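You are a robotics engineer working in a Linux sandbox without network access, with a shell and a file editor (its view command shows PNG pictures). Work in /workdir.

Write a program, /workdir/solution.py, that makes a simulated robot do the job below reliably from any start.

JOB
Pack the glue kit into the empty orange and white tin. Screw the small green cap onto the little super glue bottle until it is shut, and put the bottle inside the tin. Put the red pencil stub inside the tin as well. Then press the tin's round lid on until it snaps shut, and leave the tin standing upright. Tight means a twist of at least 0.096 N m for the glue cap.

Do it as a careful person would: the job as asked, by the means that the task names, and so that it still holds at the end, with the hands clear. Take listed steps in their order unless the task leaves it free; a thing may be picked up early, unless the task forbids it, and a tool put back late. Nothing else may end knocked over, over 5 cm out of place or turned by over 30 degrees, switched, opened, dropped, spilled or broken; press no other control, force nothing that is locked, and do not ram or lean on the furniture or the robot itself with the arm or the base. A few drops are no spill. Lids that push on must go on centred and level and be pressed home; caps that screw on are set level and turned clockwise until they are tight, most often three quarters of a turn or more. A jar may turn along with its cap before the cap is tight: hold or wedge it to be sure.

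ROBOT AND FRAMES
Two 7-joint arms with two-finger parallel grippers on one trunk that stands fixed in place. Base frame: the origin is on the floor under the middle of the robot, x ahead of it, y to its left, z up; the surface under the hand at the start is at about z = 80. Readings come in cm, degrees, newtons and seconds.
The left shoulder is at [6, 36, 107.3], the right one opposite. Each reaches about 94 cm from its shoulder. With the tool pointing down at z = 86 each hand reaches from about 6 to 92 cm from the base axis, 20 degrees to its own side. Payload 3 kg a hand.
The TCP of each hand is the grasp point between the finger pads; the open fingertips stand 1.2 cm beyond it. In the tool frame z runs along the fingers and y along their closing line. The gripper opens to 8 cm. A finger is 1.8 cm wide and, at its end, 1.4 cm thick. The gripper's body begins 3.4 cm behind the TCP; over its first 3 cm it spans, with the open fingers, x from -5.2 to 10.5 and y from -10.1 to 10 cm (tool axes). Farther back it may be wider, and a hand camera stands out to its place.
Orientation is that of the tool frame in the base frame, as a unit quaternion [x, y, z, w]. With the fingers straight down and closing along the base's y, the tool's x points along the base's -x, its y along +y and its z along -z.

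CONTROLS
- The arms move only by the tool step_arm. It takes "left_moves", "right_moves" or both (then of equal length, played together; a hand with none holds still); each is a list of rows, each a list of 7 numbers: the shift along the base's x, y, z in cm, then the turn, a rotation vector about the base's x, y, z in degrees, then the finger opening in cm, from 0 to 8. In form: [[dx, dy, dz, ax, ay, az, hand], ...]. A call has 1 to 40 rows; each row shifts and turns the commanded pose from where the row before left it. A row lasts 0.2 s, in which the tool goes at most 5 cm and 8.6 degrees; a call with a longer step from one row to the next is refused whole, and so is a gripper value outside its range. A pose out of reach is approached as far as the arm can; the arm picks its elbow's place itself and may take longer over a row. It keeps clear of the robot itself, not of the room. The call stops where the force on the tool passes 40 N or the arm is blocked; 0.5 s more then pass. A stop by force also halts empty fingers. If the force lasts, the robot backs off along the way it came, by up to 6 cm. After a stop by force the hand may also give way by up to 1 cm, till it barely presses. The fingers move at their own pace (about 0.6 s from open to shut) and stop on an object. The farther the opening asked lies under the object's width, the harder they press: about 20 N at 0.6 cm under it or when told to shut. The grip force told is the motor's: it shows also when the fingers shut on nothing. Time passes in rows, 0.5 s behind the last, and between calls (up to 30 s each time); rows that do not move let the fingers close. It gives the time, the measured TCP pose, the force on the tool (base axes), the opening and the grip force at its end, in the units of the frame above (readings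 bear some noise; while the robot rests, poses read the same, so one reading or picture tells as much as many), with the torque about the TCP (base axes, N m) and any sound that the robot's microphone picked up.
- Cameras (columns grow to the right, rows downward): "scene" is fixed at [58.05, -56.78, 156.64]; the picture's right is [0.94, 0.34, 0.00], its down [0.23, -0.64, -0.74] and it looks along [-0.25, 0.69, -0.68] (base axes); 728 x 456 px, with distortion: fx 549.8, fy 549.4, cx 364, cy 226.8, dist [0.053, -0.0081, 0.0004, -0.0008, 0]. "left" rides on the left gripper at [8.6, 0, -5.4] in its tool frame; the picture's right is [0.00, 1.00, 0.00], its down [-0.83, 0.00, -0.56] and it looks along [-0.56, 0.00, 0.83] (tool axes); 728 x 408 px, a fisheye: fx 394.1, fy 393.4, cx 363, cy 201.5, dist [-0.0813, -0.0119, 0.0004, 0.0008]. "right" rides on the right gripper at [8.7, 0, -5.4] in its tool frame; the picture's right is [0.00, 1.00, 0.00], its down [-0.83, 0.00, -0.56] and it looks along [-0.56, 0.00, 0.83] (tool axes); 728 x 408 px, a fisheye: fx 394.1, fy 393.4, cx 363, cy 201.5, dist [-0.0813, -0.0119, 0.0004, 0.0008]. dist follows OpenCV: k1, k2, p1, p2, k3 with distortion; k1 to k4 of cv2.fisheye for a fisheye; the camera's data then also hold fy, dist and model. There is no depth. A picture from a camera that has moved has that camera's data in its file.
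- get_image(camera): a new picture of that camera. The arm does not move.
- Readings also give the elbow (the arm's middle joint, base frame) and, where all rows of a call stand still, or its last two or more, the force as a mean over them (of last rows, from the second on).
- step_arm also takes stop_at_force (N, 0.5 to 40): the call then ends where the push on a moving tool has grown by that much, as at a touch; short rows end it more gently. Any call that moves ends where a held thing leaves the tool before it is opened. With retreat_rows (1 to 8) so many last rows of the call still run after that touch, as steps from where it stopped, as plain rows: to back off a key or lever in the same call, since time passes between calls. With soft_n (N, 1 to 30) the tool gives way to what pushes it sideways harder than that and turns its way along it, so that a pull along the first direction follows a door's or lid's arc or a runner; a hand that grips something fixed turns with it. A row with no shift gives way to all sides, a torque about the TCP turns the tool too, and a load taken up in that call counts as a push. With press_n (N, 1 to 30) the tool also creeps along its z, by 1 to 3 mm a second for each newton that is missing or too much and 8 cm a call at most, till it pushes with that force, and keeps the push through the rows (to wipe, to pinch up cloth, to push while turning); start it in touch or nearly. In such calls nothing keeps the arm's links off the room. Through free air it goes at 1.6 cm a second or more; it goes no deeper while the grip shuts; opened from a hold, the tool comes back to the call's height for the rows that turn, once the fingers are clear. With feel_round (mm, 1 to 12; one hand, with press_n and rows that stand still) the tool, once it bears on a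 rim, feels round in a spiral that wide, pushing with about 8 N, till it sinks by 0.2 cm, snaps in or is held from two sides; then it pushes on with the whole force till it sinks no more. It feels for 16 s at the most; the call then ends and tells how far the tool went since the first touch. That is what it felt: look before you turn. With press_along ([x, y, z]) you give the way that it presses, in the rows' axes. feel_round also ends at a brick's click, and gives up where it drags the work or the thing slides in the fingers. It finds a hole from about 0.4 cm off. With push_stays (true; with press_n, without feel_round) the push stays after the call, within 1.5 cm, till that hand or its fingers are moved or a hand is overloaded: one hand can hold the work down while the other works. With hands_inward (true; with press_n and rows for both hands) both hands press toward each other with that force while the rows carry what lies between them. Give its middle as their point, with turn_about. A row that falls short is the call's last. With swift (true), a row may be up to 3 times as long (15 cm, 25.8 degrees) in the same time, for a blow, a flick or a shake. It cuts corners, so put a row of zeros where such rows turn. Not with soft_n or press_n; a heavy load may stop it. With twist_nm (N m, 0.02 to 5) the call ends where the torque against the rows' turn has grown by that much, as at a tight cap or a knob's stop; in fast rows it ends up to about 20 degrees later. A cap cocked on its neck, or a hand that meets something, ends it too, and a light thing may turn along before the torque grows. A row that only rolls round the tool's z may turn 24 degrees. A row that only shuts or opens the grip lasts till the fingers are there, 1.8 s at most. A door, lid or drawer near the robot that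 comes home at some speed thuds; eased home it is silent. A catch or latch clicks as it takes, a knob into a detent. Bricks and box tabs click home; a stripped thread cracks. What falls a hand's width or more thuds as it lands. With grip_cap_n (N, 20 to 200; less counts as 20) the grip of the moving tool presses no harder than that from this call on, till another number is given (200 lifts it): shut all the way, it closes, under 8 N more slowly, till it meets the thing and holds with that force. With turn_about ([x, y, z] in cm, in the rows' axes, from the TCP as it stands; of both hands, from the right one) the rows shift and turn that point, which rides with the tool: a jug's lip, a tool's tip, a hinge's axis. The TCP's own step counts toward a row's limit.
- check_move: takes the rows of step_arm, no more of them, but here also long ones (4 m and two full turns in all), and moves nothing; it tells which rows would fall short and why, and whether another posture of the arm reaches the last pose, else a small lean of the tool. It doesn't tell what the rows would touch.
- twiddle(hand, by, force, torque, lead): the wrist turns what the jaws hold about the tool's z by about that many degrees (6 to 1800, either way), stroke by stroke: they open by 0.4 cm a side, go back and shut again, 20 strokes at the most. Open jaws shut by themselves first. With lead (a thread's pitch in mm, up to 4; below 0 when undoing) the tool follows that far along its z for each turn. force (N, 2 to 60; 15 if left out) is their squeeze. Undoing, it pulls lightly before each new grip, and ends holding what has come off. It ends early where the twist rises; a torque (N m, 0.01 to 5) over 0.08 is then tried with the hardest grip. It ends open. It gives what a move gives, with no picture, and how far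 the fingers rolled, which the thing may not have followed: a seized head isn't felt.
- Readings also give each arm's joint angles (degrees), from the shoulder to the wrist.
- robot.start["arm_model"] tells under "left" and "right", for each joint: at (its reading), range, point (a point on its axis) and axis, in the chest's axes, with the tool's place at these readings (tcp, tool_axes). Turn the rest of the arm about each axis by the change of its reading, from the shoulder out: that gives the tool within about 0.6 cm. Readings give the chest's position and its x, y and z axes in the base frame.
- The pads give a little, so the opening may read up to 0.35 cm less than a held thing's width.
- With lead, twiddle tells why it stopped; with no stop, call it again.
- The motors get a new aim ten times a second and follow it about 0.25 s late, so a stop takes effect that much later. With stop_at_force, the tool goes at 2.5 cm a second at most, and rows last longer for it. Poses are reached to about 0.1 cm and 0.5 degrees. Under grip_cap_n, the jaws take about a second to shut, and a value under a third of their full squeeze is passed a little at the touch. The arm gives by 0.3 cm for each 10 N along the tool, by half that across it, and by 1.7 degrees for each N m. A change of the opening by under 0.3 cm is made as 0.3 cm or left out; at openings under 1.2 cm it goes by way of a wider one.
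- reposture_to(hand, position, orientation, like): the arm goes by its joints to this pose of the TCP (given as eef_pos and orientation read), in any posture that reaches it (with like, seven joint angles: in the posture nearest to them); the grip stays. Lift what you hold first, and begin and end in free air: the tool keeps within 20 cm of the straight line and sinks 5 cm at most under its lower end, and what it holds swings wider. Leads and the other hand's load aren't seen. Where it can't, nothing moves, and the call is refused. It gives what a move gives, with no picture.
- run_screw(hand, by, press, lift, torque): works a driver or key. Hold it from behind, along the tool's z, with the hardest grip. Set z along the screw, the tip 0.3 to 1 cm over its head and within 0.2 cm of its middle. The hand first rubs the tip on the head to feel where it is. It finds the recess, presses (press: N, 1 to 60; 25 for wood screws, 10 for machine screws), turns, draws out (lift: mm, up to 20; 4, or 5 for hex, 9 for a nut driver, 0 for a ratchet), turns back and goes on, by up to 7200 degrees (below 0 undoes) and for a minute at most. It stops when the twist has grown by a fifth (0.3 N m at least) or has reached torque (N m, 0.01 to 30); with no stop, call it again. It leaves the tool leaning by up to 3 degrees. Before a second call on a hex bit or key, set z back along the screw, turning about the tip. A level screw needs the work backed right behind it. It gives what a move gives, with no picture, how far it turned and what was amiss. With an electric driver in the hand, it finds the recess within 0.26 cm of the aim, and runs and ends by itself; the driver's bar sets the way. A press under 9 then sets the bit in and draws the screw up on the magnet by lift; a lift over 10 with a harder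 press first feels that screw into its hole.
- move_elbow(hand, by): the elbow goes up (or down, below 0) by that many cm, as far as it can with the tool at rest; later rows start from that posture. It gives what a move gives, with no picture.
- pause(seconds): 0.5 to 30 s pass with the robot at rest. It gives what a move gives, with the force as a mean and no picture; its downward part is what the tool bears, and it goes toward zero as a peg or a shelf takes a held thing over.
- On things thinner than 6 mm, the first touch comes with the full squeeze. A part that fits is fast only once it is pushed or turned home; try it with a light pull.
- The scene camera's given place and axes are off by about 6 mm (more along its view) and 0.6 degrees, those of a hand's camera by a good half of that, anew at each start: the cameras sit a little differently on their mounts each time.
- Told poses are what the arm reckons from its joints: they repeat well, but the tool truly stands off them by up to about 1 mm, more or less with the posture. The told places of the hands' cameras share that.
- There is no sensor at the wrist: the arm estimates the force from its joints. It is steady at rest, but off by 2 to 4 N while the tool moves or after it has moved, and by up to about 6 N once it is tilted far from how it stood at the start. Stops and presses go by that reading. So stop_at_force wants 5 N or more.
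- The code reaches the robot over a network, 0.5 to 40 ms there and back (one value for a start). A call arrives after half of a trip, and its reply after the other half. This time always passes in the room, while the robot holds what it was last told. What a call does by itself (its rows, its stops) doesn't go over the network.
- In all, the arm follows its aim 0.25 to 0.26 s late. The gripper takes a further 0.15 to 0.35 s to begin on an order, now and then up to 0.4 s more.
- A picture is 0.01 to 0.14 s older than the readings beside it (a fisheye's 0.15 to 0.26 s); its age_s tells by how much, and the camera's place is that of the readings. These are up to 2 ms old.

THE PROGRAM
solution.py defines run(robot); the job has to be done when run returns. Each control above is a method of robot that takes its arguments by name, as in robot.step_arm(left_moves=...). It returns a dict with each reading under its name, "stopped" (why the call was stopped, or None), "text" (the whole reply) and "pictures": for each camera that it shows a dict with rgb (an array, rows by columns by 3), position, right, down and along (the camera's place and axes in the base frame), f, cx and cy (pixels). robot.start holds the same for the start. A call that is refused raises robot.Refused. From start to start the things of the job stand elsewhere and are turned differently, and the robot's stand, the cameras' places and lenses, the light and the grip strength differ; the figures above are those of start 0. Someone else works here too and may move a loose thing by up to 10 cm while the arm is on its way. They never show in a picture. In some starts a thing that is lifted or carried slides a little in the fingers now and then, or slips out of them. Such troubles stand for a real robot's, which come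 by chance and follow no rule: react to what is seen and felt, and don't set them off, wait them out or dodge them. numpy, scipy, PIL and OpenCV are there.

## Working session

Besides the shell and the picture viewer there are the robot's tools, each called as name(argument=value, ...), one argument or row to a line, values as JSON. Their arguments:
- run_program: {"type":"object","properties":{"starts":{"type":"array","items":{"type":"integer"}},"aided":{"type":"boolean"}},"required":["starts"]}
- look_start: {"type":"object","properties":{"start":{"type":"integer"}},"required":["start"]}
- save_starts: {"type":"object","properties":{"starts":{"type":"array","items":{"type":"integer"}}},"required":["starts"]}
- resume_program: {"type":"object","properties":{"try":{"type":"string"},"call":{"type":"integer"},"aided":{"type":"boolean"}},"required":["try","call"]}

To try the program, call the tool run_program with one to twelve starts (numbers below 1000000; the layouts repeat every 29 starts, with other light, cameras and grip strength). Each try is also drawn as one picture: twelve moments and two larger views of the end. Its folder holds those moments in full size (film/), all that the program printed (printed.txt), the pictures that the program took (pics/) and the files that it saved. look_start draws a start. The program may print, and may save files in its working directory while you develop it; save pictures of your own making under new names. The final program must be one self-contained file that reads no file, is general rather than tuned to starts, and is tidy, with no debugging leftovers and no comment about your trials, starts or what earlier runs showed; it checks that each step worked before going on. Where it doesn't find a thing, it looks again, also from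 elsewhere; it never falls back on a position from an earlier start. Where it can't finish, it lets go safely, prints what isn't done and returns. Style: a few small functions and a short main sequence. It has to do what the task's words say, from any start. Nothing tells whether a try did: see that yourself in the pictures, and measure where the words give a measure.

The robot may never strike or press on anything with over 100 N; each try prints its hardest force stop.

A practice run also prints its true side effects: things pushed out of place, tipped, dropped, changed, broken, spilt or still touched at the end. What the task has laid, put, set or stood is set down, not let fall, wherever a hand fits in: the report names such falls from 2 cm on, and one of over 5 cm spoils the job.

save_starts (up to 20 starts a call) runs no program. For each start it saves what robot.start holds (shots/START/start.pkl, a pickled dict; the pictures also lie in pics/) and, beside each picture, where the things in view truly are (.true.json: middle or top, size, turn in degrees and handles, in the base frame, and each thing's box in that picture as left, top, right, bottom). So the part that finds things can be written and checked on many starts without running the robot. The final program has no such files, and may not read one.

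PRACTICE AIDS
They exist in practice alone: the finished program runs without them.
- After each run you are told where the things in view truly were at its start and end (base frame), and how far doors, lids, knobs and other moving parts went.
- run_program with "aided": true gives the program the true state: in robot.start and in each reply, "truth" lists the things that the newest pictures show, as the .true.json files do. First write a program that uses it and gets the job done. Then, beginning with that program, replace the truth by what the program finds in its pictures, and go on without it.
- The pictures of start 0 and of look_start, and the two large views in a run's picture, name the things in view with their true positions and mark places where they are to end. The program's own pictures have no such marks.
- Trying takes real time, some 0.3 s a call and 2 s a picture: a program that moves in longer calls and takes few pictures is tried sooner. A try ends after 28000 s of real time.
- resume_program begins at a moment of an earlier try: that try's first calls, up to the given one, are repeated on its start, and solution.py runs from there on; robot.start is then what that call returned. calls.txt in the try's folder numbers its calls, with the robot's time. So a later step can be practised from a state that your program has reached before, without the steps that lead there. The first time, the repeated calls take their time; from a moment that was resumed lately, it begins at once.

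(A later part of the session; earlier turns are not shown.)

run_program(
  starts=[27,28,44,46,47,50,53,54,56,57,70,73],
)

```text
start 27: the program ran to its end; ended at 452 s after 310 calls; force stops 0; side effects: none; picture: runs/049_start27/film.png
truly, at the start (base frame, cm): super glue bottle middle [50.6, 32.6, 83.9], turned 38.0 degrees; wood varnish tin middle [63.9, 20.0, 85.8], turned -93.0 degrees; pencil stub middle [57.7, 1.8, 80.4], turned -146.0 degrees; glue cap middle [52.0, 20.0, 81.4], turned -90.0 degrees; sanding block middle [62.5, -17.0, 81.5], turned -82.0 degrees; bar clamp screw handle middle [76.4, -7.9, 81.3], turned to 0.0 degrees (shut -432.0, open 4032.0)
truly, at the end (base frame, cm): wood varnish tin middle [55.8, 20.8, 85.8], turned -92.0 degrees; lid middle [55.8, 20.8, 91.9], turned -90.0 degrees; maple test piece middle [64.0, -63.5, 80.9], turned -86.0 degrees; torn glue card middle [65.6, -34.7, 80.0], turned -15.0 degrees
truly, parts that move: bar clamp screw handle turns from -432 (shut) to 4032 (open) degrees: 0 at the start, 0 to 0 on the way, 0 at the end; bar clamp pad slides from -3 (shut) to 28 (open) mm: 0 at the start, 0 to 0 on the way, 0 at the end; bar clamp clutch lever turns from 0 (shut) to 14 (open) degrees: -0 at the start, -0 to -0 on the way, -0 at the end; bar clamp jaw slides from 30 (shut) to 325 (open) mm: 122.5 at the start, 122.5 to 122.5 on the way, 122.5 at the end; caliper slider slides from 0 (shut) to 150 (open) mm: 0 at the start, 0 to 0 on the way, 0 at the end; caliper power button slides from 0 (shut) to 1 (open) mm: -0 at the start, -0 to -0 on the way, -0 at the end; caliper zero button slides from 0 (shut) to 1 (open) mm: -0 at the start, -0 to -0 on the way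, -0 at the end

start 28: the program ran to its end; ended at 725 s after 469 calls; force stops 0; side effects: none; picture: runs/049_start28/film.png
truly, at the start (base frame, cm): super glue bottle middle [61.5, 30.1, 83.9], turned 97.0 degrees; wood varnish tin middle [62.4, 9.4, 85.8], turned 122.0 degrees; pencil stub middle [39.6, 15.4, 80.4], turned 169.0 degrees; glue cap middle [57.0, 30.0, 81.4], turned -90.0 degrees; sanding block middle [67.5, -7.0, 81.5], turned -82.0 degrees; lid middle [53.0, -18.0, 80.2], turned -90.0 degrees
truly, at the end (base frame, cm): wood varnish tin middle [62.5, 9.5, 85.8], turned 122.0 degrees; maple test piece middle [69.0, -53.5, 80.9], turned -86.0 degrees
truly, parts that move: bar clamp screw handle turns from -432 (shut) to 4032 (open) degrees: 0 at the start, 0 to 0 on the way, 0 at the end; bar clamp pad slides from -3 (shut) to 28 (open) mm: 0 at the start, 0 to 0 on the way, 0 at the end; bar clamp clutch lever turns from 0 (shut) to 14 (open) degrees: -0 at the start, -0 to -0 on the way, -0 at the end; bar clamp jaw slides from 30 (shut) to 325 (open) mm: 122.5 at the start, 122.5 to 122.5 on the way, 122.5 at the end; caliper slider slides from 0 (shut) to 150 (open) mm: 0 at the start, 0 to 0 on the way, 0 at the end; caliper zero button slides from 0 (shut) to 1 (open) mm: -0 at the start, -0 to -0 on the way, -0 at the end; caliper power button slides from 0 (shut) to 1 (open) mm: -0 at the start, -0 to -0 on the way, -0 at the end
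Beginning pack_glue again because a move ended early: stopped in row 15 (left hand): the held thing left the tool; the commanded pose is now the measured one.
Beginning pack_glue again because the cap had fallen over.
Beginning pack_pencil again because the pencil is not where it was.

start 44: the program ran to its end; ended at 432 s after 310 calls; force stops 0; side effects: none; picture: runs/049_start44/film.png
truly, at the start (base frame, cm): super glue bottle middle [56.4, 7.7, 83.9], turned -33.0 degrees; wood varnish tin middle [48.3, 18.0, 85.8], turned 76.0 degrees; pencil stub middle [48.5, -26.4, 80.4], turned 18.0 degrees; sanding block middle [62.5, -7.0, 81.5], turned -82.0 degrees; glue cap middle [52.0, 30.0, 81.4], turned -90.0 degrees; torn glue card middle [65.6, -24.7, 80.0], turned -15.0 degrees; lid middle [48.0, -18.0, 80.2], turned -90.0 degrees; card shim middle [78.5, -22.5, 80.0], turned -78.0 degrees; bar clamp pad middle [80.6, -8.6, 81.3], slid to 0.0 (shut -0.3, open 2.8); bar clamp screw handle middle [76.4, 2.1, 81.3], turned to 0.0 degrees (shut -432.0, open 4032.0); card shim middle [81.0, -28.5, 80.0], turned -110.0 degrees; bar clamp clutch lever middle [83.1, -2.9, 81.3], turned to -0.0 degrees (shut 0.0, open 14.0); bar clamp jaw middle [84.6, -4.1, 81.3], slid to 12.25 (shut 3.0, open 32.5); bar clamp middle [81.9, -0.8, 81.3], turned -69.0 degrees
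truly, at the end (base frame, cm): super glue bottle middle [41.9, 18.1, 84.3], turned 40.0 degrees; wood varnish tin middle [41.2, 18.9, 85.8], turned 80.0 degrees; lid middle [41.2, 18.9, 91.9], turned -90.0 degrees; glue cap middle [41.9, 18.1, 87.1], turned 139.0 degrees; maple test piece middle [64.0, -53.5, 80.9], turned -86.0 degrees
truly, parts that move: bar clamp pad slides from -3 (shut) to 28 (open) mm: 0 at the start, 0 to 0 on the way, 0 at the end; bar clamp screw handle turns from -432 (shut) to 4032 (open) degrees: 0 at the start, 0 to 0 on the way, 0 at the end; bar clamp clutch lever turns from 0 (shut) to 14 (open) degrees: -0 at the start, -0 to -0 on the way, -0 at the end; bar clamp jaw slides from 30 (shut) to 325 (open) mm: 122.5 at the start, 122.5 to 122.5 on the way, 122.5 at the end; caliper zero button slides from 0 (shut) to 1 (open) mm: -0 at the start, -0 to -0 on the way, -0 at the end; caliper slider slides from 0 (shut) to 150 (open) mm: 0 at the start, 0 to 0 on the way, 0 at the end

start 46: the program ran to its end; ended at 405 s after 280 calls; force stops 0; side effects: none; picture: runs/049_start46/film.png
truly, at the start (base frame, cm): super glue bottle middle [65.8, 6.8, 83.9], turned -138.0 degrees; wood varnish tin middle [45.5, 11.9, 85.8], turned 163.0 degrees; pencil stub middle [43.5, -29.5, 80.4], turned -175.0 degrees; glue cap middle [57.0, 25.0, 81.4], turned -90.0 degrees; sanding block middle [67.5, -12.0, 81.5], turned -82.0 degrees; lid middle [53.0, -23.0, 80.2], turned -90.0 degrees; torn glue card middle [70.6, -29.7, 80.0], turned -15.0 degrees
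truly, at the end (base frame, cm): wood varnish tin middle [45.6, 12.0, 85.8], turned 163.0 degrees; lid middle [45.6, 12.0, 91.9], turned -90.0 degrees
truly, parts that move: bar clamp screw handle turns from -432 (shut) to 4032 (open) degrees: 0 at the start, 0 to 0 on the way, 0 at the end; bar clamp pad slides from -3 (shut) to 28 (open) mm: 0 at the start, 0 to 0 on the way, 0 at the end; bar clamp clutch lever turns from 0 (shut) to 14 (open) degrees: -0 at the start, -0 to -0 on the way, -0 at the end; bar clamp jaw slides from 30 (shut) to 325 (open) mm: 122.5 at the start, 122.5 to 122.5 on the way, 122.5 at the end; caliper slider slides from 0 (shut) to 150 (open) mm: 0 at the start, 0 to 0 on the way, 0 at the end; caliper power button slides from 0 (shut) to 1 (open) mm: -0 at the start, -0 to -0 on the way, -0 at the end; caliper zero button slides from 0 (shut) to 1 (open) mm: -0 at the start, -0 to -0 on the way, -0 at the end

start 47: the program ran to its end; ended at 420 s after 302 calls; force stops 0; side effects: none; picture: runs/049_start47/film.png
truly, at the start (base frame, cm): super glue bottle middle [48.3, 37.8, 83.9], turned 97.0 degrees; wood varnish tin middle [48.1, 0.9, 85.8], turned 3.0 degrees; pencil stub middle [55.9, -6.1, 80.4], turned -80.0 degrees; sanding block middle [62.5, -12.0, 81.5], turned -82.0 degrees; bar clamp pad middle [80.6, -13.6, 81.3], slid to 0.0 (shut -0.3, open 2.8); bar clamp screw handle middle [76.4, -2.9, 81.3], turned to 0.0 degrees (shut -432.0, open 4032.0); torn glue card middle [65.6, -29.7, 80.0], turned -15.0 degrees; bar clamp clutch lever middle [83.1, -7.9, 81.3], turned to -0.0 degrees (shut 0.0, open 14.0); card shim middle [78.5, -27.5, 80.0], turned -78.0 degrees; bar clamp jaw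 middle [84.6, -9.1, 81.3], slid to 12.25 (shut 3.0, open 32.5); bar clamp middle [81.9, -5.8, 81.3], turned -69.0 degrees; lid middle [48.0, -23.0, 80.2], turned -90.0 degrees; card shim middle [81.0, -33.5, 80.0], turned -110.0 degrees
truly, at the end (base frame, cm): wood varnish tin middle [48.4, 8.0, 85.8], turned 9.0 degrees; maple test piece middle [64.0, -58.5, 80.9], turned -86.0 degrees
truly, parts that move: bar clamp pad slides from -3 (shut) to 28 (open) mm: 0 at the start, 0 to 0 on the way, 0 at the end; bar clamp screw handle turns from -432 (shut) to 4032 (open) degrees: 0 at the start, 0 to 0 on the way, 0 at the end; bar clamp clutch lever turns from 0 (shut) to 14 (open) degrees: -0 at the start, -0 to -0 on the way, -0 at the end; bar clamp jaw slides from 30 (shut) to 325 (open) mm: 122.5 at the start, 122.5 to 122.5 on the way, 122.5 at the end; caliper slider slides from 0 (shut) to 150 (open) mm: 0 at the start, 0 to 0 on the way, 0 at the end; caliper power button slides from 0 (shut) to 1 (open) mm: -0 at the start, -0 to -0 on the way, -0 at the end; caliper zero button slides from 0 (shut) to 1 (open) mm: -0 at the start, -0 to -0 on the way, -0 at the end

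start 50: the program ran to its end; ended at 389 s after 269 calls; force stops 0; side effects: none; picture: runs/049_start50/film.png
truly, at the start (base frame, cm): super glue bottle middle [56.5, 11.1, 83.9], turned -85.0 degrees; wood varnish tin middle [37.2, -4.0, 85.8], turned 38.0 degrees; pencil stub middle [55.4, -29.9, 80.4], turned -66.0 degrees; glue cap middle [52.0, 20.0, 81.4], turned -90.0 degrees; lid middle [48.0, -28.0, 80.2], turned -90.0 degrees; sanding block middle [62.5, -17.0, 81.5], turned -82.0 degrees; torn glue card middle [65.6, -34.7, 80.0], turned -15.0 degrees; pine spacer block middle [76.5, 35.0, 80.9], turned -10.0 degrees; bar clamp screw handle middle [76.4, -7.9, 81.3], turned to 0.0 degrees (shut -432.0, open 4032.0); bar clamp pad middle [80.6, -18.6, 81.3], slid to 0.0 (shut -0.3, open 2.8); card shim middle [78.5, -32.5, 80.0], turned -78.0 degrees
truly, at the end (base frame, cm): wood varnish tin middle [37.3, -4.1, 85.8], turned 37.0 degrees; maple test piece middle [64.0, -63.5, 80.9], turned -86.0 degrees; torn glue card middle [65.6, -34.7, 80.0], turned -15.0 degrees
truly, parts that move: bar clamp screw handle turns from -432 (shut) to 4032 (open) degrees: 0 at the start, 0 to 0 on the way, 0 at the end; bar clamp pad slides from -3 (shut) to 28 (open) mm: 0 at the start, 0 to 0 on the way, 0 at the end; bar clamp clutch lever turns from 0 (shut) to 14 (open) degrees: -0 at the start, -0 to -0 on the way, -0 at the end; bar clamp jaw slides from 30 (shut) to 325 (open) mm: 122.5 at the start, 122.5 to 122.5 on the way, 122.5 at the end; caliper slider slides from 0 (shut) to 150 (open) mm: 0 at the start, 0 to 0 on the way, 0 at the end; caliper power button slides from 0 (shut) to 1 (open) mm: -0 at the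 start, -0 to -0 on the way, -0 at the end; caliper zero button slides from 0 (shut) to 1 (open) mm: -0 at the start, -0 to -0 on the way, -0 at the end

start 53: the program ran to its end; ended at 517 s after 384 calls; force stops 0; side effects: none; picture: runs/049_start53/film.png
truly, at the start (base frame, cm): super glue bottle middle [68.4, 14.2, 83.9], turned -30.0 degrees; wood varnish tin middle [43.4, 14.0, 85.8], turned 4.0 degrees; pencil stub middle [47.8, -7.3, 80.4], turned -170.0 degrees; glue cap middle [57.0, 30.0, 81.4], turned -90.0 degrees; lid middle [53.0, -18.0, 80.2], turned -90.0 degrees; sanding block middle [67.5, -7.0, 81.5], turned -82.0 degrees; torn glue card middle [70.6, -24.7, 80.0], turned -15.0 degrees; pine spacer block middle [81.5, 45.0, 80.9], turned -10.0 degrees
truly, at the end (base frame, cm): wood varnish tin middle [43.4, 14.0, 85.8], turned 4.0 degrees; lid middle [43.4, 14.0, 91.9], turned -91.0 degrees; glue cap middle [44.0, 13.3, 87.1], turned 143.0 degrees; maple test piece middle [69.0, -53.5, 80.9], turned -86.0 degrees
truly, parts that move: bar clamp screw handle turns from -432 (shut) to 4032 (open) degrees: 0 at the start, 0 to 0 on the way, 0 at the end; bar clamp pad slides from -3 (shut) to 28 (open) mm: 0 at the start, 0 to 0 on the way, 0 at the end; bar clamp jaw slides from 30 (shut) to 325 (open) mm: 122.5 at the start, 122.5 to 122.5 on the way, 122.5 at the end; bar clamp clutch lever turns from 0 (shut) to 14 (open) degrees: -0 at the start, -0 to -0 on the way, -0 at the end; caliper slider slides from 0 (shut) to 150 (open) mm: 0 at the start, 0 to 0 on the way, 0 at the end; caliper zero button slides from 0 (shut) to 1 (open) mm: -0 at the start, -0 to -0 on the way, -0 at the end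; caliper power button slides from 0 (shut) to 1 (open) mm: -0 at the start, -0 to -0 on the way, -0 at the end
Beginning pack_glue again because a move ended early: stopped in row 8 (left hand): the held thing left the tool; the commanded pose is now the measured one.

start 54: the program ran to its end; ended at 416 s after 286 calls; force stops 0; side effects: none; picture: runs/049_start54/film.png
truly, at the start (base frame, cm): super glue bottle middle [64.2, 17.2, 83.9], turned -38.0 degrees; wood varnish tin middle [49.1, 13.7, 85.8], turned -81.0 degrees; pencil stub middle [47.4, 0.8, 80.4], turned -11.0 degrees; glue cap middle [52.0, 30.0, 81.4], turned -90.0 degrees; lid middle [48.0, -18.0, 80.2], turned -90.0 degrees; pine spacer block middle [76.5, 45.0, 80.9], turned -10.0 degrees; sanding block middle [62.5, -7.0, 81.5], turned -82.0 degrees
truly, at the end (base frame, cm): super glue bottle middle [42.1, 18.1, 84.3], turned 2.0 degrees; wood varnish tin middle [41.4, 19.0, 85.8], turned -85.0 degrees; lid middle [41.4, 19.0, 91.9], turned -91.0 degrees; glue cap middle [42.1, 18.1, 87.1], turned 117.0 degrees; maple test piece middle [64.0, -53.5, 80.9], turned -86.0 degrees
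truly, parts that move: bar clamp screw handle turns from -432 (shut) to 4032 (open) degrees: 0 at the start, 0 to 0 on the way, 0 at the end; bar clamp pad slides from -3 (shut) to 28 (open) mm: 0 at the start, 0 to 0 on the way, 0 at the end; bar clamp clutch lever turns from 0 (shut) to 14 (open) degrees: -0 at the start, -0 to -0 on the way, -0 at the end; bar clamp jaw slides from 30 (shut) to 325 (open) mm: 122.5 at the start, 122.5 to 122.5 on the way, 122.5 at the end; caliper slider slides from 0 (shut) to 150 (open) mm: 0 at the start, 0 to 0 on the way, 0 at the end; caliper power button slides from 0 (shut) to 1 (open) mm: -0 at the start, -0 to -0 on the way, -0 at the end; caliper zero button slides from 0 (shut) to 1 (open) mm: -0 at the start, -0 to -0 on the way, -0 at the end

start 56: the program ran to its end; ended at 523 s after 372 calls; force stops 0; side effects: none; picture: runs/049_start56/film.png
truly, at the start (base frame, cm): super glue bottle middle [50.6, 32.6, 83.9], turned 38.0 degrees; wood varnish tin middle [63.9, 20.0, 85.8], turned -93.0 degrees; pencil stub middle [57.7, 1.8, 80.4], turned -146.0 degrees; sanding block middle [62.5, -17.0, 81.5], turned -82.0 degrees; bar clamp screw handle middle [76.4, -7.9, 81.3], turned to 0.0 degrees (shut -432.0, open 4032.0); bar clamp clutch lever middle [83.1, -12.9, 81.3], turned to -0.0 degrees (shut 0.0, open 14.0); bar clamp pad middle [80.6, -18.6, 81.3], slid to 0.0 (shut -0.3, open 2.8); bar clamp jaw middle [84.6, -14.1, 81.3], slid to 12.25 (shut 3.0, open 32.5); glue cap middle [52.0, 20.0, 81.4], turned -90.0 degrees; bar clamp middle [81.9, -10.8, 81.3], turned -68.0 degrees; pine spacer block middle [76.5, 35.0, 80.9], turned -10.0 degrees; digital caliper middle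 [90.4, -1.9, 80.4], turned -89.0 degrees; lid middle [48.0, -28.0, 80.2], turned -90.0 degrees; caliper slider middle [91.3, 5.2, 80.8], slid to 0.0 (shut 0.0, open 15.0)
truly, at the end (base frame, cm): wood varnish tin middle [55.7, 21.3, 85.8], turned -94.0 degrees; lid middle [55.7, 21.3, 92.1], turned -90.0 degrees; maple test piece middle [64.0, -63.5, 80.9], turned -86.0 degrees; torn glue card middle [65.6, -34.7, 80.0], turned -15.0 degrees
truly, parts that move: bar clamp screw handle turns from -432 (shut) to 4032 (open) degrees: 0 at the start, 0 to 0 on the way, 0 at the end; bar clamp clutch lever turns from 0 (shut) to 14 (open) degrees: -0 at the start, -0 to -0 on the way, -0 at the end; bar clamp pad slides from -3 (shut) to 28 (open) mm: 0 at the start, 0 to 0 on the way, 0 at the end; bar clamp jaw slides from 30 (shut) to 325 (open) mm: 122.5 at the start, 122.5 to 122.5 on the way, 122.5 at the end; caliper slider slides from 0 (shut) to 150 (open) mm: 0 at the start, 0 to 0 on the way, 0 at the end; caliper power button slides from 0 (shut) to 1 (open) mm: -0 at the start, -0 to -0 on the way, -0 at the end; caliper zero button slides from 0 (shut) to 1 (open) mm: -0 at the start, -0 to -0 on the way, -0 at the end
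Beginning pack_pencil again because a place is out of reach.

start 57: the program ran to its end; ended at 441 s after 299 calls; force stops 0; side effects: none; picture: runs/049_start57/film.png
truly, at the start (base frame, cm): super glue bottle middle [61.5, 30.1, 83.9], turned 97.0 degrees; wood varnish tin middle [62.4, 9.4, 85.8], turned 122.0 degrees; pencil stub middle [39.6, 15.4, 80.4], turned 169.0 degrees; glue cap middle [57.0, 30.0, 81.4], turned -90.0 degrees; sanding block middle [67.5, -7.0, 81.5], turned -82.0 degrees; lid middle [53.0, -18.0, 80.2], turned -90.0 degrees
truly, at the end (base frame, cm): wood varnish tin middle [62.4, 9.1, 85.8], turned 122.0 degrees; maple test piece middle [69.0, -53.5, 80.9], turned -86.0 degrees
truly, parts that move: bar clamp screw handle turns from -432 (shut) to 4032 (open) degrees: 0 at the start, 0 to 0 on the way, 0 at the end; bar clamp pad slides from -3 (shut) to 28 (open) mm: 0 at the start, 0 to 0 on the way, 0 at the end; bar clamp jaw slides from 30 (shut) to 325 (open) mm: 122.5 at the start, 122.5 to 122.5 on the way, 122.5 at the end; caliper slider slides from 0 (shut) to 150 (open) mm: 0 at the start, 0 to 0 on the way, 0 at the end; bar clamp clutch lever turns from 0 (shut) to 14 (open) degrees: -0 at the start, -0 to -0 on the way, -0 at the end; caliper zero button slides from 0 (shut) to 1 (open) mm: -0 at the start, -0 to -0 on the way, -0 at the end; caliper power button slides from 0 (shut) to 1 (open) mm: -0 at the start, -0 to -0 on the way, -0 at the end

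start 70: the program ran to its end; ended at 424 s after 285 calls; force stops 0; side effects: none; picture: runs/049_start70/film.png
truly, at the start (base frame, cm): super glue bottle middle [39.8, 7.1, 83.9], turned 53.0 degrees; wood varnish tin middle [48.6, -2.2, 85.8], turned -84.0 degrees; pencil stub middle [41.0, -12.8, 80.4], turned -153.0 degrees; glue cap middle [52.0, 20.0, 81.4], turned -90.0 degrees; sanding block middle [62.5, -17.0, 81.5], turned -82.0 degrees; pine spacer block middle [76.5, 35.0, 80.9], turned -10.0 degrees; lid middle [48.0, -28.0, 80.2], turned -90.0 degrees; torn glue card middle [65.6, -34.7, 80.0], turned -15.0 degrees
truly, at the end (base frame, cm): wood varnish tin middle [58.3, -1.5, 85.8], turned -86.0 degrees; maple test piece middle [64.0, -63.5, 80.9], turned -86.0 degrees; torn glue card middle [65.6, -34.7, 80.0], turned -15.0 degrees
truly, parts that move: bar clamp pad slides from -3 (shut) to 28 (open) mm: 0 at the start, 0 to 0 on the way, 0 at the end; bar clamp screw handle turns from -432 (shut) to 4032 (open) degrees: 0 at the start, 0 to 0 on the way, 0 at the end; bar clamp clutch lever turns from 0 (shut) to 14 (open) degrees: -0 at the start, -0 to -0 on the way, -0 at the end; bar clamp jaw slides from 30 (shut) to 325 (open) mm: 122.5 at the start, 122.5 to 122.5 on the way, 122.5 at the end; caliper slider slides from 0 (shut) to 150 (open) mm: 0 at the start, 0 to 0 on the way, 0 at the end; caliper zero button slides from 0 (shut) to 1 (open) mm: -0 at the start, -0 to -0 on the way, -0 at the end; caliper power button slides from 0 (shut) to 1 (open) mm: -0 at the start, -0 to -0 on the way, -0 at the end

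start 73: the program ran to its end; ended at 474 s after 352 calls; force stops 0; side effects: none; picture: runs/049_start73/film.png
truly, at the start (base frame, cm): super glue bottle middle [56.4, 7.7, 83.9], turned -33.0 degrees; wood varnish tin middle [48.3, 18.0, 85.8], turned 76.0 degrees; pencil stub middle [48.5, -26.4, 80.4], turned 18.0 degrees; glue cap middle [52.0, 30.0, 81.4], turned -90.0 degrees; sanding block middle [62.5, -7.0, 81.5], turned -82.0 degrees; lid middle [48.0, -18.0, 80.2], turned -90.0 degrees; torn glue card middle [65.6, -24.7, 80.0], turned -15.0 degrees
truly, at the end (base frame, cm): wood varnish tin middle [41.3, 18.9, 85.8], turned 72.0 degrees; pencil stub middle [40.3, 19.0, 88.9], turned -135.0 degrees; lid middle [41.3, 18.9, 91.9], turned -91.0 degrees; glue cap middle [41.1, 19.1, 87.1], turned 134.0 degrees; maple test piece middle [64.0, -53.5, 80.9], turned -86.0 degrees
truly, parts that move: bar clamp screw handle turns from -432 (shut) to 4032 (open) degrees: 0 at the start, 0 to 0 on the way, 0 at the end; bar clamp pad slides from -3 (shut) to 28 (open) mm: 0 at the start, 0 to 0 on the way, 0 at the end; bar clamp clutch lever turns from 0 (shut) to 14 (open) degrees: -0 at the start, -0 to -0 on the way, -0 at the end; bar clamp jaw slides from 30 (shut) to 325 (open) mm: 122.5 at the start, 122.5 to 122.5 on the way, 122.5 at the end; caliper slider slides from 0 (shut) to 150 (open) mm: 0 at the start, 0 to 0 on the way, 0 at the end
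```

View /workdir/runs/049_start56/film.png

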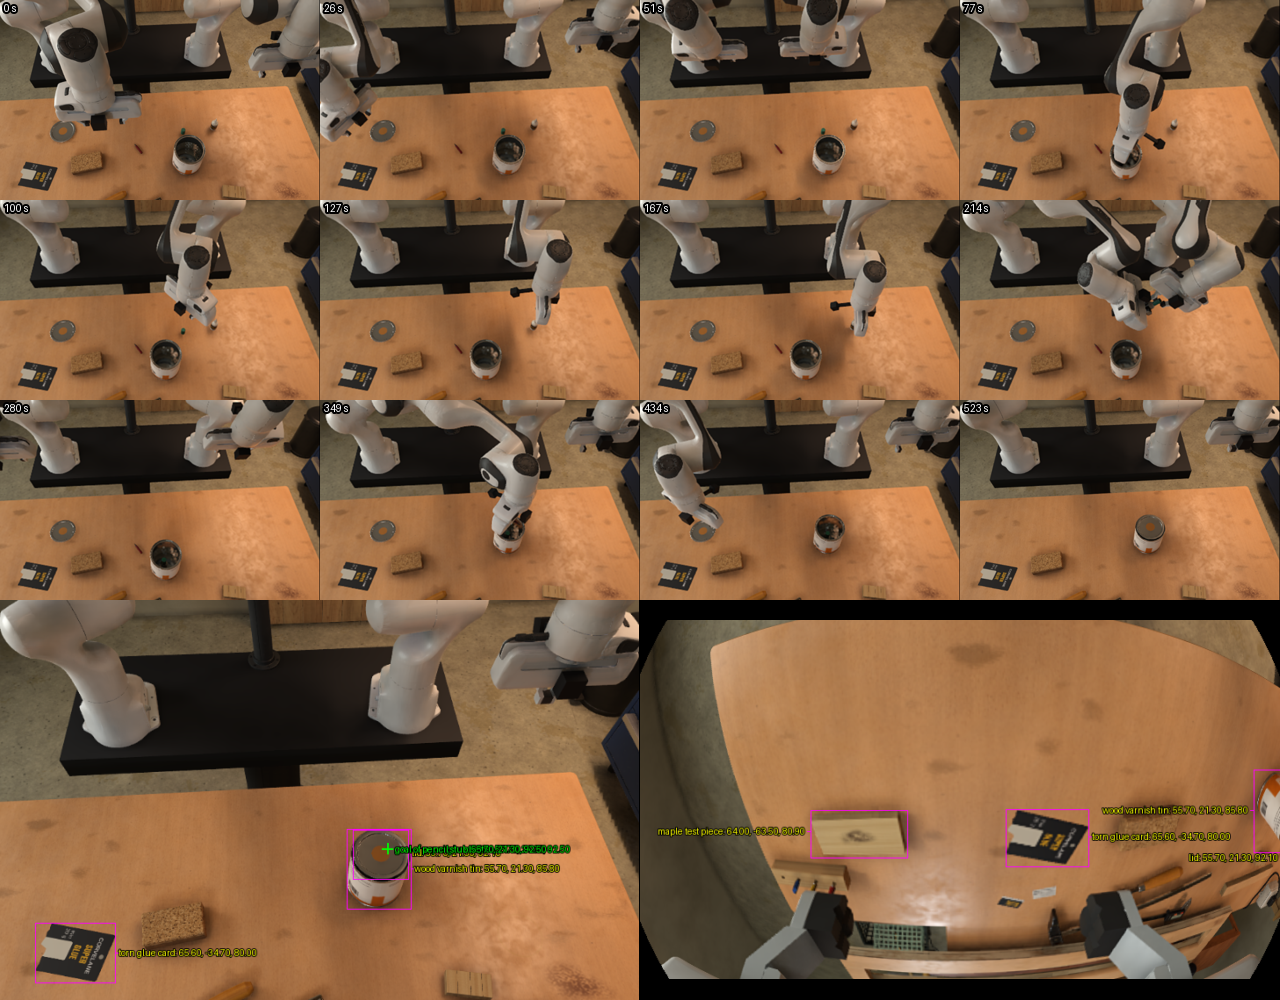

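```bash
cd /workdir && ls runs/049_start56 runs/049_start56/film; cat runs/049_start56/printed.txt; tail -70 runs/049_start56/calls.txt | cut -c1-260
```

```text
runs/049_start56:
calls.txt
film
film.png
pics
printed.txt
solution.py

runs/049_start56/film:
00_0s.png
01_26s.png
02_51s.png
03_77s.png
04_100s.png
05_127s.png
06_167s.png
07_214s.png
08_280s.png
09_349s.png
10_434s.png
11_523s.png
Beginning pack_pencil again because a place is out of reach.
303 411.8 s pause
304 411.8 s get_image
305 412.9 s pause
306 412.9 s get_image
307 417.8 s step_arm
308 418.9 s pause
309 418.9 s get_image
310 419.9 s pause
311 419.9 s get_image
312 424.7 s step_arm
313 425.7 s pause
314 425.8 s get_image
315 426.8 s pause
316 426.8 s get_image
317 432.1 s step_arm
318 433.8 s step_arm
319 434.8 s pause
320 434.8 s get_image
321 437.8 s step_arm
322 438.8 s pause
323 438.8 s get_image
324 441.8 s step_arm
325 442.8 s pause
326 442.8 s get_image
327 443.9 s step_arm
328 448.2 s step_arm
329 448.9 s step_arm
330 449.9 s pause
331 450.0 s get_image
332 453.1 s step_arm
333 453.8 s step_arm
334 454.5 s step_arm
335 455.5 s pause
336 455.5 s get_image
337 457.0 s step_arm
338 460.6 s step_arm
339 461.6 s step_arm
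340 466.7 s step_arm
341 467.7 s pause
342 467.7 s get_image
343 468.7 s step_arm
344 471.7 s step_arm
345 474.5 s step_arm
346 475.2 s step_arm
347 477.3 s step_arm
348 479.9 s step_arm
349 487.2 s step_arm
350 488.2 s pause
351 488.2 s get_image
352 489.3 s pause
353 489.3 s get_image
354 490.6 s step_arm
355 491.8 s step_arm
356 493.5 s step_arm
357 494.6 s step_arm
358 495.3 s step_arm
359 498.8 s step_arm
360 501.9 s step_arm
361 502.6 s step_arm
362 503.6 s pause
363 503.6 s get_image
364 506.6 s step_arm
365 507.4 s step_arm
366 508.4 s pause
367 508.4 s get_image
368 512.1 s step_arm
369 519.5 s step_arm
370 520.4 s step_arm
371 521.3 s step_arm
372 523.5 s step_arm
```

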